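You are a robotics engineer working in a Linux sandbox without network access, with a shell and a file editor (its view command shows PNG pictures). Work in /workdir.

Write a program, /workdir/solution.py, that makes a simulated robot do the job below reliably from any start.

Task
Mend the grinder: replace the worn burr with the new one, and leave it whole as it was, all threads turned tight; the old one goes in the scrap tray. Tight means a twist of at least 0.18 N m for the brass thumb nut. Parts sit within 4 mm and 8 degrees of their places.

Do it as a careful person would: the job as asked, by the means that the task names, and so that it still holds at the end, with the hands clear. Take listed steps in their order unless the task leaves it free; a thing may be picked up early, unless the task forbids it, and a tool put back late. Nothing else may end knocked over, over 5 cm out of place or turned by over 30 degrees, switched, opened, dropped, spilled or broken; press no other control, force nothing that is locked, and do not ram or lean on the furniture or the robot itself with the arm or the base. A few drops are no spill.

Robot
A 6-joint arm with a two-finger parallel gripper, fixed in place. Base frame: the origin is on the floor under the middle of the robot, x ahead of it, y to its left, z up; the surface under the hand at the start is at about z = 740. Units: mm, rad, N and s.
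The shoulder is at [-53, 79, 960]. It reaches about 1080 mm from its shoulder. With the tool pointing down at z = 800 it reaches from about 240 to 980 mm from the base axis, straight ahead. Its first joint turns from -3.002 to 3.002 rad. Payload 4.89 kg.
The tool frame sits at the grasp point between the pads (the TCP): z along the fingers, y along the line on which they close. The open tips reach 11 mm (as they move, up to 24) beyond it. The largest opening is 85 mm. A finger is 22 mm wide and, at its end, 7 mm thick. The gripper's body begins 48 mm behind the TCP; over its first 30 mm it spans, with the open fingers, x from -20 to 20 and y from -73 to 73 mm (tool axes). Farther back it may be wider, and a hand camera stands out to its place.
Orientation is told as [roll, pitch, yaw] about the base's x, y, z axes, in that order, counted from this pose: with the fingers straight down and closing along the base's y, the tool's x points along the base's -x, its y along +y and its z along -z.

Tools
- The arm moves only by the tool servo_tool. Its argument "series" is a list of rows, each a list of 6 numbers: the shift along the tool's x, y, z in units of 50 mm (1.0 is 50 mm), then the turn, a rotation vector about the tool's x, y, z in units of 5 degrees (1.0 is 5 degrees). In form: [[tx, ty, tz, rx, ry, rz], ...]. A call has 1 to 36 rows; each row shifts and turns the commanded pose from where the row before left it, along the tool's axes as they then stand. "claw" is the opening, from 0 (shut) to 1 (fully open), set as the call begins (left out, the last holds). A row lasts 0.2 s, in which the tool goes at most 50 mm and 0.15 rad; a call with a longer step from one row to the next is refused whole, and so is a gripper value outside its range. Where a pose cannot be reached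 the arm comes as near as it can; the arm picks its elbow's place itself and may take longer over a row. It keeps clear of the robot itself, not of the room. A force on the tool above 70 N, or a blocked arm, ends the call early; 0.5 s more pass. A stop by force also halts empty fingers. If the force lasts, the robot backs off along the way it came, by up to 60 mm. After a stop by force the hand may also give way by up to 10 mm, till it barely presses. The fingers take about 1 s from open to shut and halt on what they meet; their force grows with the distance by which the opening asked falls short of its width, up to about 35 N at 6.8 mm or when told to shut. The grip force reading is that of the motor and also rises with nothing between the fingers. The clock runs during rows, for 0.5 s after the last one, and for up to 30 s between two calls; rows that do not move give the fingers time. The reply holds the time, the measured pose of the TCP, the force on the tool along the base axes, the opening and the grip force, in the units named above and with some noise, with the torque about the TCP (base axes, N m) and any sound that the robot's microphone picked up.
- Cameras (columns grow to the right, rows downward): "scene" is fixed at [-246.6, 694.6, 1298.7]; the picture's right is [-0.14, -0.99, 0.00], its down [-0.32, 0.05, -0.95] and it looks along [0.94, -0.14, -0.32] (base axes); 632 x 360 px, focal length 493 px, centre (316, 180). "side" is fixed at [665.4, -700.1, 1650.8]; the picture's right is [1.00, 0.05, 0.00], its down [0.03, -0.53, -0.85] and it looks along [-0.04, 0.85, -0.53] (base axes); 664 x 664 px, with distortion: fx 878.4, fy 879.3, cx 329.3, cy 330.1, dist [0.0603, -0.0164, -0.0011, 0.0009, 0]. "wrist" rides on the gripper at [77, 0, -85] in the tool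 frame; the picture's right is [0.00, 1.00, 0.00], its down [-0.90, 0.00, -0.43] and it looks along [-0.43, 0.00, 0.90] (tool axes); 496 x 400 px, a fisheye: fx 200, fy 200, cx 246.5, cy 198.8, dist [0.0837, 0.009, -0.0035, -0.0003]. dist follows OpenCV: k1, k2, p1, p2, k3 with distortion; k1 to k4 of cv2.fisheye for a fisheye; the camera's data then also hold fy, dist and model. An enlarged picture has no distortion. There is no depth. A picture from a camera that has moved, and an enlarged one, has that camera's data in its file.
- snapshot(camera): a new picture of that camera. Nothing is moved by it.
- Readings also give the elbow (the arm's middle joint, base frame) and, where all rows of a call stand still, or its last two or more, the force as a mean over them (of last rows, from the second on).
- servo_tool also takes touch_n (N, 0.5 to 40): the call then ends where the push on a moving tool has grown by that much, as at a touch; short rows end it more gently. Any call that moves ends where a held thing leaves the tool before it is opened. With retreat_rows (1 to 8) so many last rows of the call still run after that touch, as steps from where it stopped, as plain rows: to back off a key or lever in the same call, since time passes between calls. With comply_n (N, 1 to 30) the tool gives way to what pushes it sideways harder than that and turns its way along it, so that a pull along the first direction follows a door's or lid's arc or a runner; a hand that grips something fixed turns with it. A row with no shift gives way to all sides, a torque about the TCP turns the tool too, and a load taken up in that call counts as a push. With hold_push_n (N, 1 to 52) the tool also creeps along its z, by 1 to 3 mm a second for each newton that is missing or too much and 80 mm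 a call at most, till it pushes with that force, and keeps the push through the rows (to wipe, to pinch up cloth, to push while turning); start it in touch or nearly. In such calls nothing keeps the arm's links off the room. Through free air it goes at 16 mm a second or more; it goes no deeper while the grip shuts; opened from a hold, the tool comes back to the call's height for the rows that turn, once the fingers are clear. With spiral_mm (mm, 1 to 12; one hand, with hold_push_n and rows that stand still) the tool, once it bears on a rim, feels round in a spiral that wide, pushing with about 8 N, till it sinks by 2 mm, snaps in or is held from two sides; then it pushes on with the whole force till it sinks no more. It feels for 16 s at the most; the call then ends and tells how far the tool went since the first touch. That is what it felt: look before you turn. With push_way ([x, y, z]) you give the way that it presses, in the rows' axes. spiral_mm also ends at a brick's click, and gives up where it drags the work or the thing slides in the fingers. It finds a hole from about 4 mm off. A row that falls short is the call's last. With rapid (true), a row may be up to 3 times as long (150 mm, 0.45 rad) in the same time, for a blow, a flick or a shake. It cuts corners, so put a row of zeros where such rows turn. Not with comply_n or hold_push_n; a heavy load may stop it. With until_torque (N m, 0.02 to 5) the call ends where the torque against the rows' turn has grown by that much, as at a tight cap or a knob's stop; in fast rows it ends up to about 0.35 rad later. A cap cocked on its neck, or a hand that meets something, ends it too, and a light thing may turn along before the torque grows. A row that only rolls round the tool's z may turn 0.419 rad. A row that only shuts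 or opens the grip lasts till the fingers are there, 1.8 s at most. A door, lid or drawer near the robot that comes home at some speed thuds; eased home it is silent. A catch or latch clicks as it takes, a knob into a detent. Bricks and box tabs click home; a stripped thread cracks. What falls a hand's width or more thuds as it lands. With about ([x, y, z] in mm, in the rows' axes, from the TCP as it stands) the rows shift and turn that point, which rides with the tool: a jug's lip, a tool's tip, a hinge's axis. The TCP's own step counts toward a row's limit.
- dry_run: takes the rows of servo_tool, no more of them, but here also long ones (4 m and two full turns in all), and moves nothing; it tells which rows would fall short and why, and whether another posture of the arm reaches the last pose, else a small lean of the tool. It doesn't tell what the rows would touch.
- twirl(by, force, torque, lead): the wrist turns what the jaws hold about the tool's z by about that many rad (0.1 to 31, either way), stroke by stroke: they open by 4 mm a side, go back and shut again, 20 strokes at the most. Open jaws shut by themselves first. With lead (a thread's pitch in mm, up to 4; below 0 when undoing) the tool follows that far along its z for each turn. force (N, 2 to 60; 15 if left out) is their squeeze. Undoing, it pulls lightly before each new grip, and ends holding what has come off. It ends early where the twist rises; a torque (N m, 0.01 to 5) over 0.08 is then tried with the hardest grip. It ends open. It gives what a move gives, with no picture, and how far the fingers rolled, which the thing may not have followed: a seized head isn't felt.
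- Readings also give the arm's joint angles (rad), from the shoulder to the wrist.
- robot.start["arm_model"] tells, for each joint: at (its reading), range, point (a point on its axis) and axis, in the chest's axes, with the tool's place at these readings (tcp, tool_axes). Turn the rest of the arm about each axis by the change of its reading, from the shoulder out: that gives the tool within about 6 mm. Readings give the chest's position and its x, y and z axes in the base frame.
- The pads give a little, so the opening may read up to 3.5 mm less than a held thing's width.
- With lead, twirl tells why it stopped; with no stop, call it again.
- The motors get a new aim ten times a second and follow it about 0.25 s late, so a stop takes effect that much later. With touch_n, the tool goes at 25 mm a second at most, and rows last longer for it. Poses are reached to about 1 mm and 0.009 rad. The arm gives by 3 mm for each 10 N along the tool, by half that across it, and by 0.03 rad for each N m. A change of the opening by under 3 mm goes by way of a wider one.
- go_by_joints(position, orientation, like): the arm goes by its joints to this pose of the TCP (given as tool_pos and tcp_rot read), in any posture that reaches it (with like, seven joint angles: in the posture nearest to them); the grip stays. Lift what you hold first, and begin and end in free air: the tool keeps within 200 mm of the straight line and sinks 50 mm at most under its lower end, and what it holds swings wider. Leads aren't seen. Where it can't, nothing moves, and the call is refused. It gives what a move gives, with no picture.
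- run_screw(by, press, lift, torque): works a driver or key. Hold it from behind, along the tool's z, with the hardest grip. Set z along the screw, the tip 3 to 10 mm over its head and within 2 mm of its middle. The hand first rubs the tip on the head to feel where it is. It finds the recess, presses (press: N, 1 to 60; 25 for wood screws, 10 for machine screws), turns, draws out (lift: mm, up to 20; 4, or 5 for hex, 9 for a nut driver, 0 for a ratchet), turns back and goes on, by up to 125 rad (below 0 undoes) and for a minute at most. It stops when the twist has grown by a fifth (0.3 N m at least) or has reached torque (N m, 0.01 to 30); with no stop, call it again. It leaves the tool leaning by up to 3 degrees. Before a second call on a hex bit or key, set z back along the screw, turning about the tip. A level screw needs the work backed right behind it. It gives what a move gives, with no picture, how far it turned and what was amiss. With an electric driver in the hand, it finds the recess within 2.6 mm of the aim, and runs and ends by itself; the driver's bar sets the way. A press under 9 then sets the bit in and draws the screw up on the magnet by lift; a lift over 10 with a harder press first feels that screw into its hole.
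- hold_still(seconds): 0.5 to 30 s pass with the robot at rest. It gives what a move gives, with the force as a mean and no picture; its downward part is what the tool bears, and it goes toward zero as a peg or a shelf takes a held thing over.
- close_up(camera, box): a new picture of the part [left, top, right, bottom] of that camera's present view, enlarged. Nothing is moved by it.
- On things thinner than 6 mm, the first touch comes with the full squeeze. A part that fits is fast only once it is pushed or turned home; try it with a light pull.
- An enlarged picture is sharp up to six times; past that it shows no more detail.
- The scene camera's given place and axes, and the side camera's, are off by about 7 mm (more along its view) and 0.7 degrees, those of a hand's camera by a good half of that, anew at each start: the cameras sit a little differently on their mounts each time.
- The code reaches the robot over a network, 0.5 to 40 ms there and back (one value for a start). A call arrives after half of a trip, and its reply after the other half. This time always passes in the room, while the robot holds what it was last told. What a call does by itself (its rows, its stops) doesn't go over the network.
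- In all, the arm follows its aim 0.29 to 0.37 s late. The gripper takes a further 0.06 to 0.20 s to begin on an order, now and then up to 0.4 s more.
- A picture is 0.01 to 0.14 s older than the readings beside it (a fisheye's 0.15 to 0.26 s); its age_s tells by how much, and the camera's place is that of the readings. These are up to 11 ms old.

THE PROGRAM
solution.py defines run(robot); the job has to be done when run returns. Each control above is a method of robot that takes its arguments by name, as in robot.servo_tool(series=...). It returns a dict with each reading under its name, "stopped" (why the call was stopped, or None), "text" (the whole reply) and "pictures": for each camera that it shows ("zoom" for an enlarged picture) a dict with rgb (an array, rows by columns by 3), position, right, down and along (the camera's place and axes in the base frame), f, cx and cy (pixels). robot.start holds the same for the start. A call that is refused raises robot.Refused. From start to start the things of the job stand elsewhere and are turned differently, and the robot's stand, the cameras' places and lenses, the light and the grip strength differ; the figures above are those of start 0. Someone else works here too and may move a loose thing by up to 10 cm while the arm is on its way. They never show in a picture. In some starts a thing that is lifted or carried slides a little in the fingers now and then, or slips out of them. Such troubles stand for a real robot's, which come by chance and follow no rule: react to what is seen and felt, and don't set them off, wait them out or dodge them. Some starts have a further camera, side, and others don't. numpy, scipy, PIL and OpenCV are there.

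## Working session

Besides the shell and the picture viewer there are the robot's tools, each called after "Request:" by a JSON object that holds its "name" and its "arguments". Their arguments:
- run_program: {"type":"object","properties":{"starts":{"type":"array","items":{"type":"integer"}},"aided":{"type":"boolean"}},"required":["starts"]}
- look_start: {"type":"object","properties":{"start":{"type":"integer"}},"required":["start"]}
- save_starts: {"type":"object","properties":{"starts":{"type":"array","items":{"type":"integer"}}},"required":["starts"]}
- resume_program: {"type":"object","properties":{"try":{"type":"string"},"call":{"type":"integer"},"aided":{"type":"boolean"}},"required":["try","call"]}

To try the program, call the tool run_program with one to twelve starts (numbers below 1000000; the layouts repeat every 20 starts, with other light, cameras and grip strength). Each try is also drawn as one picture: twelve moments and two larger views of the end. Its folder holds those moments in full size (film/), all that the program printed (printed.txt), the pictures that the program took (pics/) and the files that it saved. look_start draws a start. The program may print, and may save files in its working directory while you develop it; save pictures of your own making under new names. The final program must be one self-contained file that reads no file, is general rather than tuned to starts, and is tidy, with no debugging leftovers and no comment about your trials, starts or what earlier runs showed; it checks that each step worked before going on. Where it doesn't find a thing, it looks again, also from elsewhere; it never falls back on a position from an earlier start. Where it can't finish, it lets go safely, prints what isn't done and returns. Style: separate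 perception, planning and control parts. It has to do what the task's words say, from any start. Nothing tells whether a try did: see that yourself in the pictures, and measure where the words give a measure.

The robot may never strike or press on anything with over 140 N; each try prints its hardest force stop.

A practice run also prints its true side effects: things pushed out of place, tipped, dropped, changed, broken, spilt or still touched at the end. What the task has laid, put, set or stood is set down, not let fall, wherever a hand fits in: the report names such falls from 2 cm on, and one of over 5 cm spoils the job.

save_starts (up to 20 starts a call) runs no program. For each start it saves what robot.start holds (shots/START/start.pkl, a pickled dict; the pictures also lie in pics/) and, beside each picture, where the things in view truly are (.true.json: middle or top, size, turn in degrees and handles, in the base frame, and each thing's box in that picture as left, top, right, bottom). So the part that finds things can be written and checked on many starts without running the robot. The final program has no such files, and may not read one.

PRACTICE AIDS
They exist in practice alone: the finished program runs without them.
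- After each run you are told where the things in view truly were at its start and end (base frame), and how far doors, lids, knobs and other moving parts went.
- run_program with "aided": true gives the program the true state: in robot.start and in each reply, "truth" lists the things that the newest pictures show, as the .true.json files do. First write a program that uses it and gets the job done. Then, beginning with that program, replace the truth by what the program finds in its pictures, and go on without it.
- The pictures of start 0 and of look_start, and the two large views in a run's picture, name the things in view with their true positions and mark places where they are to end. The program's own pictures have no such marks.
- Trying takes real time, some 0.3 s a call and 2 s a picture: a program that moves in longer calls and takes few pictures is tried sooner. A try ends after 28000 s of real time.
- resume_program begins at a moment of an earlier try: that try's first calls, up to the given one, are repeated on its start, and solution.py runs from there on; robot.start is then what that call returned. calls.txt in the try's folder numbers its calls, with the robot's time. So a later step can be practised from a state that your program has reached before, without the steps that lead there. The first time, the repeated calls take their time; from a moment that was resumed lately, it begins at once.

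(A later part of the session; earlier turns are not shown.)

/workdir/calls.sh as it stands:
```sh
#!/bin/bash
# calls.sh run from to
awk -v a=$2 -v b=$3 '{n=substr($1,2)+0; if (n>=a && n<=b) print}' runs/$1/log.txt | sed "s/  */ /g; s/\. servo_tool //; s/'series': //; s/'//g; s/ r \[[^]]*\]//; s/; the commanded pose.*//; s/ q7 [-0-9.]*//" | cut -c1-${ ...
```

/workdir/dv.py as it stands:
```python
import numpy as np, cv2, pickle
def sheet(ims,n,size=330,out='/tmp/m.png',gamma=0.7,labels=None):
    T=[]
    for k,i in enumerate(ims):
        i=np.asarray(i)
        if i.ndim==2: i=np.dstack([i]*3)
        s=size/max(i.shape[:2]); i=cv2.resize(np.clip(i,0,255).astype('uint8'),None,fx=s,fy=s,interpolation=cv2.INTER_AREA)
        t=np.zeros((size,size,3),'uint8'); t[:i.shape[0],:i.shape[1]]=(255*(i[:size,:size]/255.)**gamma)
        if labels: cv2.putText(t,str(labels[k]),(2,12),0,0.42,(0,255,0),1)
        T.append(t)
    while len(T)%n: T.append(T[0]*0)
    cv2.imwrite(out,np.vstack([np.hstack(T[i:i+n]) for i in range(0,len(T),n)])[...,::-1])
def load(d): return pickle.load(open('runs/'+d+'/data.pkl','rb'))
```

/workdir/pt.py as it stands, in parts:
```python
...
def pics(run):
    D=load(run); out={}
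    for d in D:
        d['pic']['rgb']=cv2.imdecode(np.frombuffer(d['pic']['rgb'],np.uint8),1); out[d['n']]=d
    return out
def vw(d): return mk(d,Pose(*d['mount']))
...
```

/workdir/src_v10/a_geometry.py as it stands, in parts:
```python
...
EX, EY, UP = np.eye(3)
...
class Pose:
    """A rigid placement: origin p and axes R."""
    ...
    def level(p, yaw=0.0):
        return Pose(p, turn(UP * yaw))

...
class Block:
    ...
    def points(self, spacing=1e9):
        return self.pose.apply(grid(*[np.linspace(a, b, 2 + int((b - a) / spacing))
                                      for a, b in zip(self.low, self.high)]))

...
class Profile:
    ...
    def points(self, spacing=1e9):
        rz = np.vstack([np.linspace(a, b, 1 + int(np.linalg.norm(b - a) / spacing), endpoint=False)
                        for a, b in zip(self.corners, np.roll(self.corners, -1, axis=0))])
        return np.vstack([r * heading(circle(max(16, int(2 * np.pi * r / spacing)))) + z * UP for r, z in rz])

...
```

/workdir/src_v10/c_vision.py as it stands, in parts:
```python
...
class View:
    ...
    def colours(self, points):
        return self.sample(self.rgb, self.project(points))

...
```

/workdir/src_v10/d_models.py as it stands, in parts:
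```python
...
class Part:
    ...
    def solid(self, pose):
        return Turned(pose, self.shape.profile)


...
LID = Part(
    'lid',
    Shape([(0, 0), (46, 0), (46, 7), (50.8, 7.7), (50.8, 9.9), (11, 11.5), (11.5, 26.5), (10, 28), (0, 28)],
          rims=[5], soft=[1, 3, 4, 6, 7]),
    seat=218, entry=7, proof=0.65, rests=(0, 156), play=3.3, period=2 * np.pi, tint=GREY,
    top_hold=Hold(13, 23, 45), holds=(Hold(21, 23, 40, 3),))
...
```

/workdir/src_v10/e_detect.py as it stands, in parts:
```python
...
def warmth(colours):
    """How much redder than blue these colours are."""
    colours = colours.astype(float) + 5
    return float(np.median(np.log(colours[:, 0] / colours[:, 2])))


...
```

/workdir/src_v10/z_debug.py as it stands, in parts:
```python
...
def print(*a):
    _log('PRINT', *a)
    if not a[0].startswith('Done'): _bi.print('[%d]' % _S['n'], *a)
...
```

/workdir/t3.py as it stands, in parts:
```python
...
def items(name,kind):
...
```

```bash
cd /workdir && ls runs/040_start268/pics | sed -n 30,50p | tr '\n' ' '; python3 - <<'EOF'
from pt import *
D=pics('040_start268')
for n in sorted(D):
    if 26<n<44:
        im=D[n]['pic']['rgb']; print(n,im.shape,np.median(im.reshape(-1,3),0),(im>=250).mean((0,1)))
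EOF
./calls.sh 040_start268 101 183 200 | cut -c1-200 | head -100
```

```text
027_zoom.png 030_wrist.json 030_wrist.png 032_wrist.json 032_wrist.png 035_wrist.json 035_wrist.png 038_zoom.json 038_zoom.png 041_zoom.json 041_zoom.png 043_zoom.json 043_zoom.png 046_zoom.json 046_zoom.png 048_zoom.json 048_zoom.png 051_zoom.json 051_zoom.png 053_zoom.json 053_zoom.png 27 (400, 496, 3) [144. 122. 102.] [0.02 0.   0.  ]
29 (400, 496, 3) [146. 123. 102.] [0.28 0.21 0.09]
31 (496, 496, 3) [168. 154. 136.] [0. 0. 0.]
33 (496, 496, 3) [134. 122. 107.] [0. 0. 0.]
35 (496, 496, 3) [138. 125. 110.] [0.02 0.01 0.  ]
37 (496, 496, 3) [145. 131. 115.] [0. 0. 0.]
39 (496, 496, 3) [129. 117. 103.] [0. 0. 0.]
41 (496, 496, 3) [130. 117. 103.] [0.01 0.01 0.01]
43 (496, 496, 3) [162. 147. 129.] [0.01 0.01 0.01]
[101 209] . close_up {camera: wrist, box: [251, 140, 327, 216]} 
[101 209] FIND_PART thumb nut v2 q 0.80 [654.17 350.76 890.85] yaw -44.3 tilt 0.0 ERR [0.17 0.76 0.35] true yaw -45.0 tilt 0 (@101)
[101 209] MOVE_GRINDER [654.17 350.76 739.85] yaw -44.3 tilt 0.0
[101 209] PICKUP thumb nut top ([654.17 350.76 918.55] yaw -164.3 tilt 180.0, 27, choice, 0)
[102 213] {7, claw: 0.49} p [655.5, 350.6, 942.7] e [ 1.33 -0.16 -1.25] F [-0.26, -0.06, -0.1] T [0.0, -0.02, -0.02] w 42.6 0.1 cpu 2.3
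[103 215] {7} p [654.2, 350.9, 935.7] e [ 0.03 0.14 -0.25] F [-0.13, 0.21, 0.31] T [0.01, 0.03, -0.01] w 42.6 0.1 
[104 218] {10, touch_n: 6} p [655.5, 351.2, 917.9] e [ 1.33 0.42 -0.65] F [-0.21, 0.06, -0.06] T [-0.03, -0.02, 0.0] w 42.6 0.1 
[105 219] {1, claw: 0.0} p [655.6, 350.7, 918.1] e [ 1.43 -0.08 -0.45] F [0.17, -1.37, 0.05] T [-0.02, 0.01, 0.05] w 26.7 37.8 
[106 221] {10, touch_n: 8} p [654.9, 350.4, 918.3] e [ 0.73 -0.38 -18.74] F [0.8, -1.1, 0.7] T [-0.01, 0.0, 0.08] w 26.0 37.3 ["stopped in row 5: the force on the tool changed by as much as was asked
[107 222] {3, touch_n: 15} p [654.8, 350.4, 918.3] e [ 0.63 -0.38 -0.25] F [1.96, -3.43, -0.4] T [-0.01, 0.04, 0.04] w 26.0 38.0 
[108 226] {14, hold_push_n: 5, push_way: [0, 0, -1], until_torque: 0.6} p [654.4, 350.7, 918.5] e [ 0.23 -0.08 -0.05] F [0.11, -3.16, -4.85] T [0.05, 0.08, 0.01] w 26.0 37.6 
[109 229] {14, hold_push_n: 5, push_way: [0, 0, -1], until_torque: 0.6} p [653.9, 350.6, 918.9] e [-0.5 -0.1 0.4] F [-0.14, -3.41, -4.93] T [-0.11, -0.02, 0.0] w 26.0 38.1 
[110 232] {14, hold_push_n: 5, push_way: [0, 0, -1], until_torque: 0.6} p [653.6, 350.4, 919.0] e [-0.3 -0.2 0.1] F [-2.98, -3.59, -4.95] T [0.03, -0.11, -0.02] w 26.0 38.4 
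[111 297] . twirl {by: -31, force: 20, torque: 0.6, lead: -1.25} p [655.2, 350.2, 921.0] e [ 1.6 -0.2 2. ] F [-0.12, 0.08, 0.03] T [0.01, -0.03, -0.04] w 39.3 0.0 [fingers rolled: -12.915, strokes: 5]
[112 298] {1, claw: 0.49} p [655.2, 350.2, 921.0] e [0. 0. 0.] F [-0.15, 0.04, -0.17] T [-0.02, -0.01, -0.01] w 42.0 0.0 
[113 300] {5} p [655.6, 350.4, 938.5] e [0.4 0.2 0.12] F [0.5, 0.4, 0.2] T [-0.01, 0.0, 0.03] w 42.0 0.0 
[114 306] {25, claw: 1.0} p [660.6, 387.5, 955.6] e [0.28 0.62 0.85] F [0.13, -0.05, 0.03] T [-0.02, -0.02, 0.04] w 85.1 0.2 
[115 306] . close_up {camera: wrist, box: [172, 138, 248, 214]} 
[116 308] {7} p [687.6, 335.6, 953.8] e [-1. 1.64 -0.95] F [0.0, -0.28, -0.09] T [0.03, 0.01, -0.01] w 85.1 0.2 
[117 308] . close_up {camera: wrist, box: [248, 140, 325, 216]} 
[117 308] FIND_PART thumb nut v2 q 0.86 [653.64 350.36 894.27] yaw 113.2 tilt 2.2 ERR [-0.1 0.5 0.76] true yaw 106.0 tilt 0 (@117)
[117 308] PICKUP thumb nut top ([653.64 350.36 921.98] yaw -156.8 tilt 180.0, 27, choice, 0)
[118 312] {6, claw: 0.49} p [653.9, 351.4, 947.1] e [ 0.26 1.04 -0.6 ] F [0.03, 0.15, -0.23] T [-0.02, -0.05, 0.0] w 42.1 0.0 cpu 2.3
[119 314] {7} p [654.3, 351.4, 938.8] e [ 0.66 1.04 -0.9 ] F [0.11, 0.03, -0.15] T [-0.02, -0.01, -0.04] w 41.7 0.0 
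[120 317] {10, touch_n: 6} p [654.2, 350.3, 922.3] e [ 0.46 -0.22 0.32] F [0.18, 0.01, 0.04] T [0.0, 0.01, 0.0] w 41.7 0.0 
[121 319] {1, claw: 0.0} p [654.2, 350.3, 922.3] e [ 0.46 -0.22 0.32] F [-0.2, -0.1, 0.19] T [-0.02, 0.0, 0.02] w 27.6 38.1 
[122 320] {9, touch_n: 8} p [654.2, 350.3, 922.3] e [ 0.46 -0.22 -14.26] F [-0.6, -0.5, 0.2] T [0.02, 0.03, 0.02] w 27.6 37.5 ["stopped in row 5: the force on the tool changed by as much as was asked
[123 322] {3, touch_n: 15} p [654.2, 350.3, 922.3] e [ 0.46 -0.22 0.32] F [-0.14, 0.03, -0.14] T [-0.01, 0.06, 0.06] w 27.6 37.8 
[124 325] {14, hold_push_n: 5, push_way: [0, 0, -1], until_torque: 0.6} p [654.1, 350.3, 922.5] e [ 0.36 -0.22 0.52] F [-0.24, -0.11, -4.43] T [0.06, 0.02, -0.02] w 27.6 38.2 
[125 328] {14, hold_push_n: 5, push_way: [0, 0, -1], until_torque: 0.6} p [654.0, 350.4, 922.7] e [-0.1 0.1 0.2] F [-0.61, -0.22, -5.02] T [0.0, -0.05, -0.04] w 27.6 38.0 
[126 332] {14, hold_push_n: 5, push_way: [0, 0, -1], until_torque: 0.6} p [653.9, 350.2, 922.8] e [-0.1 -0.2 0.1] F [-0.29, -0.62, -5.0] T [0.02, -0.05, 0.0] w 27.6 37.7 
[127 395] . twirl {by: -31, force: 20, torque: 0.6, lead: -1.25} p [654.8, 349.8, 925.1] e [ 0.9 -0.4 2.3] F [-0.02, -0.07, -0.19] T [0.01, -0.01, 0.01] w 41.4 0.0 [fingers rolled: -12.741, strokes: 5
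[128 396] {1, claw: 0.49} p [654.8, 349.8, 925.1] e [0. 0. 0.] F [-0.26, 0.27, 0.34] T [0.01, 0.0, 0.0] w 41.4 0.0 
[129 398] {5} p [654.8, 349.0, 946.5] e [ 0. -0.8 -0.87] F [-0.9, 0.5, 0.6] T [0.03, 0.02, 0.0] w 41.4 0.0 
[130 404] {25, claw: 1.0} p [659.8, 387.2, 961.3] e [0.08 0.48 0. ] F [0.0, -0.19, -0.13] T [0.0, 0.0, -0.02] w 85.2 0.0 
[131 404] . close_up {camera: wrist, box: [172, 139, 248, 215]} 
[132 406] {7} p [688.2, 335.2, 961.0] e [ 0.19 1.39 -0.3 ] F [0.01, -0.25, -0.01] T [0.04, 0.05, -0.02] w 85.2 0.1 
[133 406] . close_up {camera: wrist, box: [249, 139, 325, 215]} 
[133 406] FIND_PART thumb nut v2 q 0.90 [654.28 350.31 897.39] yaw -99.6 tilt 1.7 ERR [0.06 0.35 0.89] true yaw -107.0 tilt 0 (@133)
[133 406] PICKUP thumb nut top ([654.28 350.31 925.1 ] yaw -159.6 tilt 180.0, 27, choice, 0)
[134 410] {7, claw: 0.49} p [654.6, 350.9, 951.5] e [0.32 0.59 0.8 ] F [-0.15, -0.12, -0.04] T [0.02, 0.01, 0.0] w 41.9 0.1 
[135 412] {7} p [654.7, 350.8, 942.6] e [ 0.42 0.49 -0.1 ] F [0.1, 0.13, -0.04] T [-0.02, 0.0, 0.01] w 41.9 0.0 
[136 415] {10, touch_n: 6} p [654.5, 350.7, 925.4] e [0.16 0.31 0.3 ] F [-0.28, 0.08, -0.08] T [-0.02, 0.03, 0.02] w 41.9 0.1 
[137 416] {1, claw: 0.0} p [654.6, 350.3, 925.5] e [ 0.26 -0.09 0.4 ] F [0.17, -0.12, 0.03] T [-0.02, -0.04, 0.02] w 27.9 37.8 
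[138 418] {8, touch_n: 8} p [654.6, 350.3, 925.5] e [ 0.26 -0.09 -10.89] F [0.1, -0.1, 0.1] T [-0.02, 0.03, -0.02] w 27.9 37.5 ["stopped in row 5: the force on the tool changed by as much as was asked
[139 419] {3, touch_n: 15} p [654.6, 350.3, 925.5] e [ 0.26 -0.09 0.4 ] F [-3.64, -0.34, 0.01] T [0.01, 0.01, -0.04] w 27.9 37.8 
[140 422] {14, hold_push_n: 5, push_way: [0, 0, -1], until_torque: 0.6} p [654.3, 350.6, 925.7] e [-0.04 0.21 0.6 ] F [-2.64, 0.14, -5.0] T [-0.07, -0.03, -0.04] w 27.9 37.3 
[141 426] {14, hold_push_n: 5, push_way: [0, 0, -1], until_torque: 0.6} p [653.9, 350.9, 925.6] e [-0.4 0.3 -0.1] F [-5.86, -0.17, -5.21] T [0.08, -0.05, -0.05] w 27.9 37.8 
[142 429] {14, hold_push_n: 5, push_way: [0, 0, -1], until_torque: 0.6} p [653.5, 350.5, 925.7] e [-0.4 -0.4 0.1] F [-5.43, -0.15, -5.07] T [0.05, 0.09, -0.02] w 27.9 38.0 
[143 431] {1, claw: 0.49} p [653.5, 350.5, 925.8] e [0. 0. 0.1] F [-0.18, 0.01, -0.05] T [0.0, -0.02, -0.02] w 42.5 0.0 
[144 433] {5} p [656.1, 350.3, 950.3] e [ 2.6 -0.2 3.07] F [-0.2, 0.4, 0.2] T [0.01, -0.01, 0.0] w 42.5 0.0 
[145 438] {23, claw: 1.0} p [659.7, 387.6, 965.3] e [0.82 0.36 3.41] F [0.0, 0.16, -0.24] T [0.0, -0.03, 0.0] w 85.0 0.0 
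[146 438] . close_up {camera: wrist, box: [174, 137, 249, 212]} 
[147 440] {7} p [688.1, 334.0, 965.0] e [ 0.87 -0.35 3.11] F [0.18, -0.18, 0.18] T [0.01, -0.03, 0.04] w 85.0 0.2 
[148 440] . close_up {camera: wrist, box: [252, 138, 327, 213]} 
[148 440] FIND_PART thumb nut v2 q 0.88 [653.73 350.49 897.99] yaw 37.8 tilt 1.9 ERR [-0.09 0.32 0.49] true yaw 30.0 tilt 0 (@148)
[148 440] PICKUP thumb nut top ([653.73 350.49 925.7 ] yaw -157.2 tilt 180.0, 27, choice, 0)
[149 445] {6, claw: 0.49} p [655.8, 350.4, 952.5] e [ 2.07 -0.09 1.16] F [-0.06, 0.03, 0.01] T [-0.03, 0.03, -0.02] w 41.4 0.1 cpu 2.4
[150 447] {7} p [654.1, 351.0, 945.2] e [0.37 0.51 1.86] F [0.07, 0.17, -0.1] T [-0.02, -0.02, -0.05] w 41.4 0.1 
[151 449] {10, touch_n: 6} p [655.5, 350.8, 926.2] e [1.72 0.23 0.5 ] F [-0.04, -0.11, -0.17] T [0.04, 0.0, 0.0] w 41.4 0.0 
[152 451] {1, claw: 0.0} p [655.5, 350.9, 926.3] e [1.72 0.33 0.6 ] F [-0.11, 0.34, 0.38] T [0.03, 0.0, 0.02] w 27.7 37.2 
[153 452] {8, touch_n: 8} p [655.5, 350.9, 926.3] e [ 1.72 0.33 -9.9 ] F [-1.5, -0.6, 0.8] T [0.01, 0.09, -0.01] w 27.7 37.4 ["stopped in row 5: the force on the tool changed by as much as was asked
[154 454] {3, touch_n: 15} p [655.5, 350.9, 926.3] e [1.72 0.33 0.6 ] F [-3.86, -0.21, -0.07] T [0.03, 0.08, -0.06] w 27.7 38.5 
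[155 457] {14, hold_push_n: 5, push_way: [0, 0, -1], until_torque: 0.6} p [654.4, 351.5, 926.5] e [0.62 0.93 0.8 ] F [-5.76, 2.98, -4.78] T [0.02, -0.07, -0.02] w 27.7 38.0 
[156 460] {14, hold_push_n: 5, push_way: [0, 0, -1], until_torque: 0.6} p [653.6, 351.4, 926.4] e [-0.8 -0.1 -0.1] F [-8.68, 2.66, -4.73] T [0.05, 0.21, -0.06] w 27.7 37.9 
[157 464] {14, hold_push_n: 5, push_way: [0, 0, -1], until_torque: 0.6} p [655.1, 349.8, 926.9] e [ 1.5 -1.6 0.5] F [-2.86, -2.22, -3.79] T [0.01, 0.03, -0.03] w 25.8 38.0 
[158 466] {1, claw: 0.49} p [655.1, 349.8, 926.9] e [0. 0. 0.] F [-0.22, -0.18, -0.4] T [0.01, 0.01, 0.0] w 42.1 0.1 
[159 468] {5} p [656.0, 350.3, 951.6] e [0.9 0.5 5.68] F [-0.3, 0.3, 0.3] T [-0.04, -0.03, 0.0] w 42.1 0.1 
[160 473] {23, claw: 1.0} p [661.1, 387.5, 967.9] e [0.65 0.58 4.81] F [0.17, -0.07, 0.05] T [0.02, -0.01, 0.0] w 85.1 0.1 
[161 473] . close_up {camera: wrist, box: [174, 137, 248, 211]} 
[162 475] {7} p [690.3, 334.0, 968.1] e [1.57 0. 5.01] F [-0.16, -0.17, -0.15] T [-0.01, 0.0, 0.04] w 85.1 0.1 
[163 475] . close_up {camera: wrist, box: [252, 136, 326, 210]} 
[163 475] FIND_PART thumb nut v2 q 0.87 [653.76 349.89 899.19] yaw 175.3 tilt 2.0 ERR [-0.24 0.15 1.69] true yaw -178.0 tilt 0 (@163)
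[163 475] PICKUP thumb nut top ([653.76 349.89 926.9 ] yaw -154.7 tilt 180.0, 27, choice, 0)
[164 479] {7, claw: 0.49} p [655.4, 349.6, 957.3] e [ 1.64 -0.29 4.74] F [0.22, 0.19, -0.13] T [0.0, 0.02, 0.03] w 41.8 0.1 cpu 2.0
[165 481] {7} p [655.7, 349.9, 947.6] e [1.94 0.01 3.04] F [-0.27, -0.12, 0.29] T [-0.02, -0.01, -0.02] w 41.8 0.0 
[166 484] {11, touch_n: 6} p [655.9, 350.0, 929.4] e [1.85 0.11 2.5 ] F [-0.04, -0.07, 0.1] T [-0.04, 0.0, 0.02] w 41.8 0.0 
[167 486] {1, claw: 0.0} p [655.3, 351.0, 930.0] e [1.25 1.11 3.1 ] F [-0.35, 0.76, 0.09] T [0.01, -0.03, -0.03] w 26.0 38.0 
[168 487] {7, touch_n: 8} p [655.3, 351.0, 930.0] e [ 1.25 1.11 -4.9 ] F [-0.1, -0.4, -0.1] T [-0.01, -0.01, -0.02] w 26.0 38.0 ["stopped in row 5: the force on the tool changed by as much as was aske
[169 489] {5, touch_n: 15} p [655.2, 351.0, 930.0] e [1.15 1.11 3.1 ] F [1.86, 2.31, 4.99] T [-0.02, 0.02, -0.05] w 26.0 37.8 
[170 492] {14, hold_push_n: 5, push_way: [0, 0, -1], until_torque: 0.6} p [654.5, 351.6, 930.3] e [0.45 1.71 3.4 ] F [0.83, 3.46, -4.86] T [0.17, -0.09, 0.0] w 26.0 37.7 
[171 496] {14, hold_push_n: 5, push_way: [0, 0, -1], until_torque: 0.6} p [653.3, 351.5, 930.4] e [-1.2 -0.1 0.1] F [-1.33, 2.97, -4.69] T [-0.02, 0.15, 0.0] w 26.0 38.0 
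[172 499] {14, hold_push_n: 5, push_way: [0, 0, -1], until_torque: 0.6} p [654.4, 350.1, 945.6] e [ 1.1 -1.4 15.2] F [-0.48, 0.17, -0.47] T [0.02, 0.0, 0.03] w 26.0 38.2 
[173 501] {7, touch_n: 8} p [654.7, 349.2, 953.8] e [ 0.3 -0.9 0.2] F [0.03, -0.02, -0.34] T [0.0, 0.01, 0.04] w 26.0 38.2 
[174 506] {21} p [754.4, 249.7, 783.6] e [ 0.19 -0.49 -0.23] F [0.18, -0.03, -0.26] T [0.04, -0.03, 0.02] w 26.0 38.7 
[175 506] . close_up {camera: wrist, box: [208, 186, 292, 271]} 
[175 506] FIND_IN_HAND thumb nut q 0.88 slid [1.68 0.07 3.84] tipped 0.0 spin 0.0 ERR [-0.22 0.14 0.55] true yaw -88.0 tilt 0 (@175)
[176 509] {7} p [753.5, 251.8, 777.3] e [-0.08 0.05 0.63] F [-0.23, -0.28, -0.39] T [0.03, 0.02, 0.0] w 26.0 37.6 
[176 509] BRING thumb nut height 771.7
[177 510] {14, touch_n: 3} p [754.0, 251.8, 772.1] e [ 0.44 0.04 12.43] F [0.0, 0.2, 0.4] T [-0.01, -0.05, -0.02] w 26.0 38.1 ["stopped in row 6: the force on the tool changed by as much as was asked
[178 512] {1, claw: 0.49} p [754.0, 251.9, 772.1] e [0.44 0.14 0. ] F [0.07, 0.17, 0.25] T [0.0, 0.01, 0.02] w 42.1 0.1 
[179 514] {4} p [753.6, 250.8, 787.7] e [ 0.04 -0.96 1.11] F [-0.3, 0.3, -0.7] T [0.0, 0.06, 0.01] w 42.1 0.1 
[180 520] {31, claw: 1.0} p [789.4, 237.8, 804.3] e [-0.12 0.15 0.55] F [-0.24, -0.11, 0.04] T [0.02, 0.0, 0.0] w 85.2 0.0 
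[181 520] . close_up {camera: wrist, box: [173, 139, 249, 215]} 
[182 523] {7} p [731.9, 220.5, 804.2] e [-0.15 0.07 0.45] F [-0.1, 0.0, 0.07] T [0.01, 0.01, -0.03] w 85.2 0.0 
[183 523] . close_up {camera: wrist, box: [251, 140, 327, 216]} 
[183 523] FIND_PART thumb nut v2 q 0.94 [754.92 250.18 739.85] yaw -95.2 tilt 0.0 ERR [-0.08 0.18 0.35] true yaw -88.0 tilt 0 (@183)
[183 523] PRINT Done: take off the thumb nut.
```

```bash
cd /workdir && cat src/g_control.py
```

```text
# =============================================================================
# Control
# =============================================================================

ROW_SHIFT, ROW_TURN, MOST_ROWS = 50.0, np.radians(5), 36
STILL = [0.0] * 6


def paced(poses, step):
    """A pose for each row along a chain of poses, at most step apart, starting and ending slowly."""
    marks = np.cumsum([0] + [max(np.linalg.norm(b.p - a.p) / step, np.linalg.norm(turn_between(a.R, b.R)) / 0.13)
                             for a, b in zip(poses, poses[1:])])
    if marks[-1] < 0.1 / step:
        return []
    rows = np.arange(int(marks[-1]) + 4)
    speeds = np.minimum(1, np.minimum((rows + 1) / 2.5, (len(rows) - rows) / 4))
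    places = np.interp(np.cumsum(speeds) / speeds.sum() * marks[-1], marks, np.arange(len(poses)))
    links = np.minimum(places.astype(int), len(poses) - 2)
    return [poses[link].toward(poses[link + 1], place - link) for link, place in zip(links, places)]


class Arm:
    """Moves the tool through poses, and keeps the commanded pose (aim) and the latest readings."""

    def __init__(self, robot):
        self.robot = robot
        self._read(robot.start)
        self.aim = self.pose

    def _read(self, reply):
        self.pose = Pose(reply['tool_pos'], Rotation.from_euler('xyz', reply['tcp_rot']).as_matrix() @ TOOL_DOWN)
        self.width, self.stopped = reply['width'], reply['stopped'] or ''

    def _send(self, rows, **options):
        self._read(self.robot.servo_tool(series=rows, **options))
        if self.stopped or 'hold_push_n' in options:
            self.aim = self.pose
        if 'left the tool' in self.stopped:
            raise Dropped('the part slipped out of the fingers')
        if 'passed its limit' in self.stopped or (self.stopped and set(options) <= {'claw'}):
            raise Setback('the arm was stopped: ' + self.stopped)

    def follow(self, poses, rest=2, **options):
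        """One row for each pose, then rows at rest; ends early at a stop that the options ask for."""
        poses = list(poses) + [poses[-1] if poses else self.aim] * rest
        for first in range(0, len(poses), MOST_ROWS):
            rows = []
            for pose in poses[first:first + MOST_ROWS]:
                shift, twist = self.aim.local(pose.p), turn_between(self.aim.R, pose.R) @ self.aim.R
                shift, twist = shift * (np.linalg.norm(shift) > 0.1), twist * (np.linalg.norm(twist) > 0.002)
                rows.append([*(shift / ROW_SHIFT).tolist(), *(twist / ROW_TURN).tolist()])
                self.aim = self.aim @ Pose(shift, turn(twist))
            self._send(rows, **options)
            if self.stopped:
                return

    def move(self, poses, **options):
        """Follows poses through free air. The arm's error is mostly chance, so little of it is taken as bias."""
        self.follow(poses, **options)
        error = self.pose.p - self.aim.p
        if np.linalg.norm(error) > 8:
            self.aim = self.pose
            raise Setback('the arm fell short of its pose')
        self.aim = self.aim.toward(self.pose, 0.15)

    def advance(self, way, length, touch, step):
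        """Goes straight along a direction; tells whether a touch of that many N stopped it."""
        start = self.aim
        gone = np.cumsum(np.minimum(step, 1 + 0.4 * np.arange(length + 1)))
        self.follow([start.shifted(way * each) for each in [*gone[gone < length], length]], touch_n=touch)
        if self.stopped:
            self.aim = start.shifted(way * ((self.pose.p - start.p) @ way))
        return bool(self.stopped)

    def probe(self, height, touch, step=2.0):
        """Goes straight up or down to a height, or until a touch."""
        rise = height - self.aim.p[2]
        return self.advance(UP * np.sign(rise), abs(rise), touch, step)

    def fingers(self, opening):
        self._send([STILL], claw=opening / FULL_OPENING)

    def feel_for_hole(self):
        self._send([STILL] * 3, hold_push_n=8, spiral_mm=3)

    def roll_pressing(self, by, push, rest=2, **options):
        """Rolls about the tool's z, clockwise from above, then rests; all the while it pushes along z or push_way."""
        count = int(abs(by) / 0.135) + 1
        self._send([[0.0] * 5 + [by / count / ROW_TURN]] * count + [STILL] * rest, hold_push_n=push, **options)

    def twirl(self, direction, torque):
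        """Screws what is between the fingers down (1) or up (-1); returns the robot's account of it."""
        reply = self.robot.twirl(by=31 * direction, force=20, torque=torque, lead=THREAD_PITCH * direction)
        self._read(reply)
        self.aim = self.pose
        return reply['text']


class Camera:
    """The wrist camera."""

    def __init__(self, robot, arm, scene):
        self.robot, self.arm, self.scene = robot, arm, scene
        self.sample = robot.start['pictures']['wrist']
        self.mount = arm.pose.inverse() @ View(self.sample).camera

    def _view(self, picture):
        tool = self.arm.pose
        return View(picture, tool, self.mount, hand_blocks(tool, self.arm.width) + self.scene.screens())

    def snapshot(self):
        return self._view(self.robot.snapshot(camera='wrist')['pictures']['wrist'])

    def zoom(self, point, radius):
        """An enlarged view of what lies within the radius of the point."""
        whole = self._view(self.sample)
        half = np.clip(radius * whole.scale(point), 20, 120)
        centre = np.clip(whole.project(point), half, whole.size - half)
        box = np.rint([centre - half, centre + half]).astype(int).ravel().tolist()
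        return self._view(self.robot.close_up(camera='wrist', box=box)['pictures']['zoom'])


class Hand:
    """Takes, carries, sets down, fits and screws parts."""

    def __init__(self, arm, camera, planner, scene):
        self.arm, self.camera, self.planner, self.scene = arm, camera, planner, scene
        self.grip = None

    @property
    def held(self):
        return self.grip and self.grip.part

    def held_pose(self):
        return self.arm.pose @ self.grip.pose

    def travel(self, goal, opening=FULL_OPENING):
        """Up, over all that is in the way, and down to the goal; empty fingers take the opening on the way."""
        arm = self.arm
        outline = [hand_points(round(arm.width))[0],
                   self.held.solid(self.grip.pose).points(12) if self.held else hand_points(opening)[0]]
        way = self.planner.route(arm.aim, goal, np.vstack(outline), bool(self.held))
        rise, onward = paced([arm.aim, way[0]], 15), paced(way, 20 if self.held else 40) + paced([way[-1], goal], 15)
        if self.held or abs(arm.width - opening) < 3:
            arm.move(rise + onward)
        else:
            arm.follow(rise, rest=0)
            arm.move(onward, claw=opening / FULL_OPENING)
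        self._check_width()

    def _check_width(self):
        if self.held and not self.grip.hold.felt(self.arm.width, 6):
            raise Dropped(f'the {self.held.name} is not between the fingers')

    def take(self, part, tool, hold):
        """Comes in to the tool pose along the fingers, and grips the part."""
        fingertips = tool.apply(UP * tip_reach(hold.opening))
        back = ((fingertips - part.solid(self.scene.poses[part]).points()) @ tool.axis).max() + 8
        hover = tool.shifted(-back * tool.axis)
        self.travel(hover.shifted(UP * 8), hold.opening)
        self.arm.move(paced([self.arm.aim, hover], 6))
        length = (tool.p - self.arm.aim.p) @ tool.axis
        if self.arm.advance(tool.axis, length, 6, 3.0) and (tool.p - self.arm.pose.p) @ tool.axis > 1.5:
            self.arm.advance(-tool.axis, length, 15, 3.0)
            raise Setback(f'the fingers met something short of the {part.name}')
        self.arm.fingers(0)
        if not hold.felt(self.arm.width, 4):
            self.arm.fingers(hold.opening)
            raise Setback(f'the fingers missed the {part.name}')
        self.grip = Grip(part, hold, tool.inverse() @ self.scene.poses.pop(part))

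    def lift(self):
        """Draws the held part off the grinder or the table; tells whether it came free."""
        part, pose, start = self.held, self.held_pose(), self.arm.aim.p[2]
        rise = 0 if self.scene.on_table(part, pose) else self.scene.seat(part).p[2] + part.entry - part.extent(pose)[0]
        if self.arm.probe(start + max(rise, 0) + 8, 8, 4.0):
            self.arm.probe(start, 15)
            return False
        self._check_width()
        return True

    def release(self):
        """Opens the fingers, and notes where the part is likely to lie."""
        part, pose, opening, scene = self.held, self.held_pose(), self.grip.hold.opening, self.scene
        if scene.on_table(part, pose):
            pose = part.settled(pose, scene.floor(part.middle(pose)))
        scene.poses[part], self.grip = scene.corrected(part, pose), None
        self.arm.fingers(opening)

    def _delivery(self, goals):
        tool = self.planner.delivery(self.grip, goals)
        if tool is None:
            raise Setback(f'there is no clear way to put the {self.held.name} down')
        return tool

    def bring(self, goals, entry=0.0):
        """Carries the held part to just over where it will touch; returns the tool's height at the goal."""
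        part = self.held
        self.travel(self._delivery(goals).shifted(UP * (entry + 16)))
        pose = self.held_pose()
        view = self.camera.zoom(part.middle(pose), 1.25 * part.radius + 10)
        quality, pose = find_in_hand(part, pose, view)
        if quality > 0.75 * part.proof:
            self.grip.pose = view.tool.inverse() @ pose
        tool = self._delivery(goals)
        hover = tool.shifted(UP * (entry + 5))
        if apart(hover.p, self.arm.aim.p) > 6 or np.linalg.norm(turn_between(hover.R, self.arm.aim.R)) > 0.1:
            self.travel(hover.shifted(UP * 11))
        self.arm.move(paced([self.arm.aim, hover], 6))
        return tool.p[2]

    def set_down(self, goals):
        height = self.bring(goals)
        for touch in (3, 6):
            self.arm.probe(height - 12, touch, 1.5)
            if self.arm.pose.p[2] < height + 4:
                return self.release()
        raise Setback(f'something is under the {self.held.name}')

    def insert(self, goals):
        """Lowers the held part onto its seat, feeling for the way where it catches."""
        part = self.held
        for _ in range(2):
            height = self.bring(goals, part.entry)
            for catch in range(4):
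                if catch:
                    self.arm.feel_for_hole()
                if not self.arm.probe(height - 7, 5):
                    raise Setback(f'there is no seat under the {part.name}')
                if self.arm.pose.p[2] < height + 2.5:
                    return self.release()
            self.lift()
        raise Setback(f'the {part.name} does not go down to its seat')

    def unscrew(self):
        """Turns the held nut up its thread; tells whether it came off and is still held.

        Its last turn is made only under a steady pull, since without one it may bind at the thread's end.
        The pull outlasts each stroke, so that a nut that has come free is seen to rise.
        """
        start = self.held_pose().p[2]
        for _ in range(3):
            self.arm.roll_pressing(-0.8, 5, rest=8, push_way=[0, 0, -1], until_torque=UNDOING_TORQUE)
            if self.held_pose().p[2] > start + 4:
                return self.lift()
        if start > self.scene.seat(NUT).p[2] + 5.3 or 'still held' not in self.arm.twirl(-1, UNDOING_TORQUE):
            return False
        self.arm.fingers(0)
        return self.lift()

    def start_thread(self, goals):
        """Sets the held nut on the shaft, turns it back till it lies true, then on until it holds."""
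        for _ in range(3):
            height = self.bring(goals, NUT.entry)
            self.arm.probe(height, 3, 1.0)
            if self.arm.pose.p[2] > height + NUT.entry:
                self.arm.feel_for_hole()
            self.arm.roll_pressing(-2.1, 4)
            self.arm.roll_pressing(4.5, 4, until_torque=0.25)
            if not self.lift():
                return self.release()
        raise Setback('the thumb nut does not catch its thread')

    def tighten(self):
        """Screws the held nut home; tells whether the twist rose to tight."""
        return any('rose to the torque' in self.arm.twirl(1, 1.7 * TIGHT_TORQUE) for _ in range(3))
```

```bash
cd /workdir && cat show.py | head -30; python3 show.py 400 040_start268:25-31 && cat > t49.py <<'EOF'
from t27 import *
import collections
W=pickle.load(open('/tmp/w.pkl','rb'))
runs=sorted({x[4] for v in W.values() for x in v})
REF={}
for run in runs:
    D=pics(run); ks=sorted(D)
    # calibration close-ups: those before the table is mapped
    cal=[]
    for n in ks:
        d=D[n]
        if n>30: break
        if d['pic']['rgb'].shape[0]==d['pic']['rgb'].shape[1]: cal.append(d)
    t=[t for t in cal[0]['truth'] if 'lid' in t['name']][0]
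    pose=Pose.level(np.array(t['centre'])-UP*14)
    V=[vw(d) for d in cal[:10]]
    c=np.vstack([v.colours(LID.solid(pose).points(3)) for v in V])
    REF[run]=(warmth(c),len(V),(c.max(1)>250).mean(),np.median(c,0))
print({r[-3:]:round(v[0],2) for r,v in REF.items()}); print(max(v[2] for v in REF.values()), min(v[1] for v in REF.values()))
for k,v in sorted(W.items()):
    a=np.array([x[1]-REF[x[4]][0] for x in v]); print(k,len(v),'rel lid',np.percentile(a,[0,5,50,95,100]))
EOF
timeout 560 python3 t49.py
```

```text
from pt import *
# show.py size run:n,n,n run:n ...
ims=[];L=[]
for a in sys.argv[2:]:
    run,ns=a.split(':'); D=pics(run)
    for n in ns.split(','):
        ks=[k for k in D if int(n.split('-')[0])<=k<=int(n.split('-')[-1])]
        for k in ks: ims.append(D[k]['pic']['rgb']); L.append('%s %d'%(run,k))
size=int(sys.argv[1]); sheet(ims,min(len(ims),1500//size),size=size,labels=L,gamma=0.8)
{'112': 0.19, '113': 0.18, 'rt1': 0.14, 't10': 0.09, '105': 0.15, 't16': 0.08, 'rt5': 0.25, 'rt7': 0.2, 'rt8': 0.15, '121': 0.17, '122': 0.15, '123': 0.13, '125': 0.1, '126': 0.2, '127': 0.16, '128': 0.13, '129': 0.22, '130': 0.25, '131': 0.12, '132': 0.25, '133': 0.25, '134': 0.2, '135': 0.14, '140': 0.15, '141': 0.2, '142': 0.26, '143': 0.16, '144': 0.22, '146': 0.14, '147': 0.19, '154': 0.17, '155': 0.18, '157': 0.21, '158': 0.1, '159': 0.13, '160': 0.14, '161': 0.18, '162': 0.15, '163': 0.15, '164': 0.14, '165': 0.18, '166': 0.17, '167': 0.16, '168': 0.06, '170': 0.12, '171': 0.18, '176': 0.17, '180': 0.31, '183': 0.06, '185': 0.24, '189': 0.11, '192': 0.16, '193': 0.04, '194': 0.2, '197': 0.16, '200': 0.21, '201': 0.18, '202': 0.26, '204': 0.13, '205': 0.17, '207': 0.15, '208': 0.11, '210': 0.16, '213': 0.16, '214': 0.13, '216': 0.19, '219': 0.19, '221': 0.14, '222':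 0.18, '223': 0.13, '225': 0.14, '227': 0.27, '236': 0.21, '240': 0.13, '241': 0.12, '242': 0.01, '243': 0.21, '244': 0.17, '245': 0.11, '246': 0.14, '247': 0.5, '256': 0.09, '259': -0.04, '262': 0.07, '266': 0.21, '267': 0.1, '268': 0.16, '269': 0.19, '270': 0.18, '271': 0.15, '272': 0.21, '273': 0.06, '275': 0.18, '277': 0.2, '278': 0.16}
0.003896590483327089 10
('auger', 'table') 219 rel lid [0.05 0.06 0.09 0.11 0.19]
('auger', 'up') 219 rel lid [0.02 0.05 0.07 0.08 0.11]
('gasket', 'table') 42 rel lid [-0.99 -0.99 -0.97 -0.93 -0.88]
('gasket', 'up') 30 rel lid [-0.8  -0.79 -0.74 -0.67 -0.66]
('lid', 'table') 228 rel lid [-0.02 -0.01  0.02  0.04  0.05]
('lid', 'up') 202 rel lid [-0.03 -0.02  0.    0.01  0.01]
('new burr', 'table') 277 rel lid [-0.01  0.01  0.03  0.05  0.07]
('new burr', 'up') 109 rel lid [0.01 0.02 0.05 0.07 0.1 ]
('thumb nut', 'table') 220 rel lid [0.57 0.94 0.99 1.03 1.04]
('thumb nut', 'up') 628 rel lid [0.9  0.96 0.98 1.   1.03]
('worn burr', 'table') 102 rel lid [0.53 0.59 0.63 0.71 0.76]
('worn burr', 'up') 127 rel lid [0.65 0.7  0.73 0.77 0.78]
```

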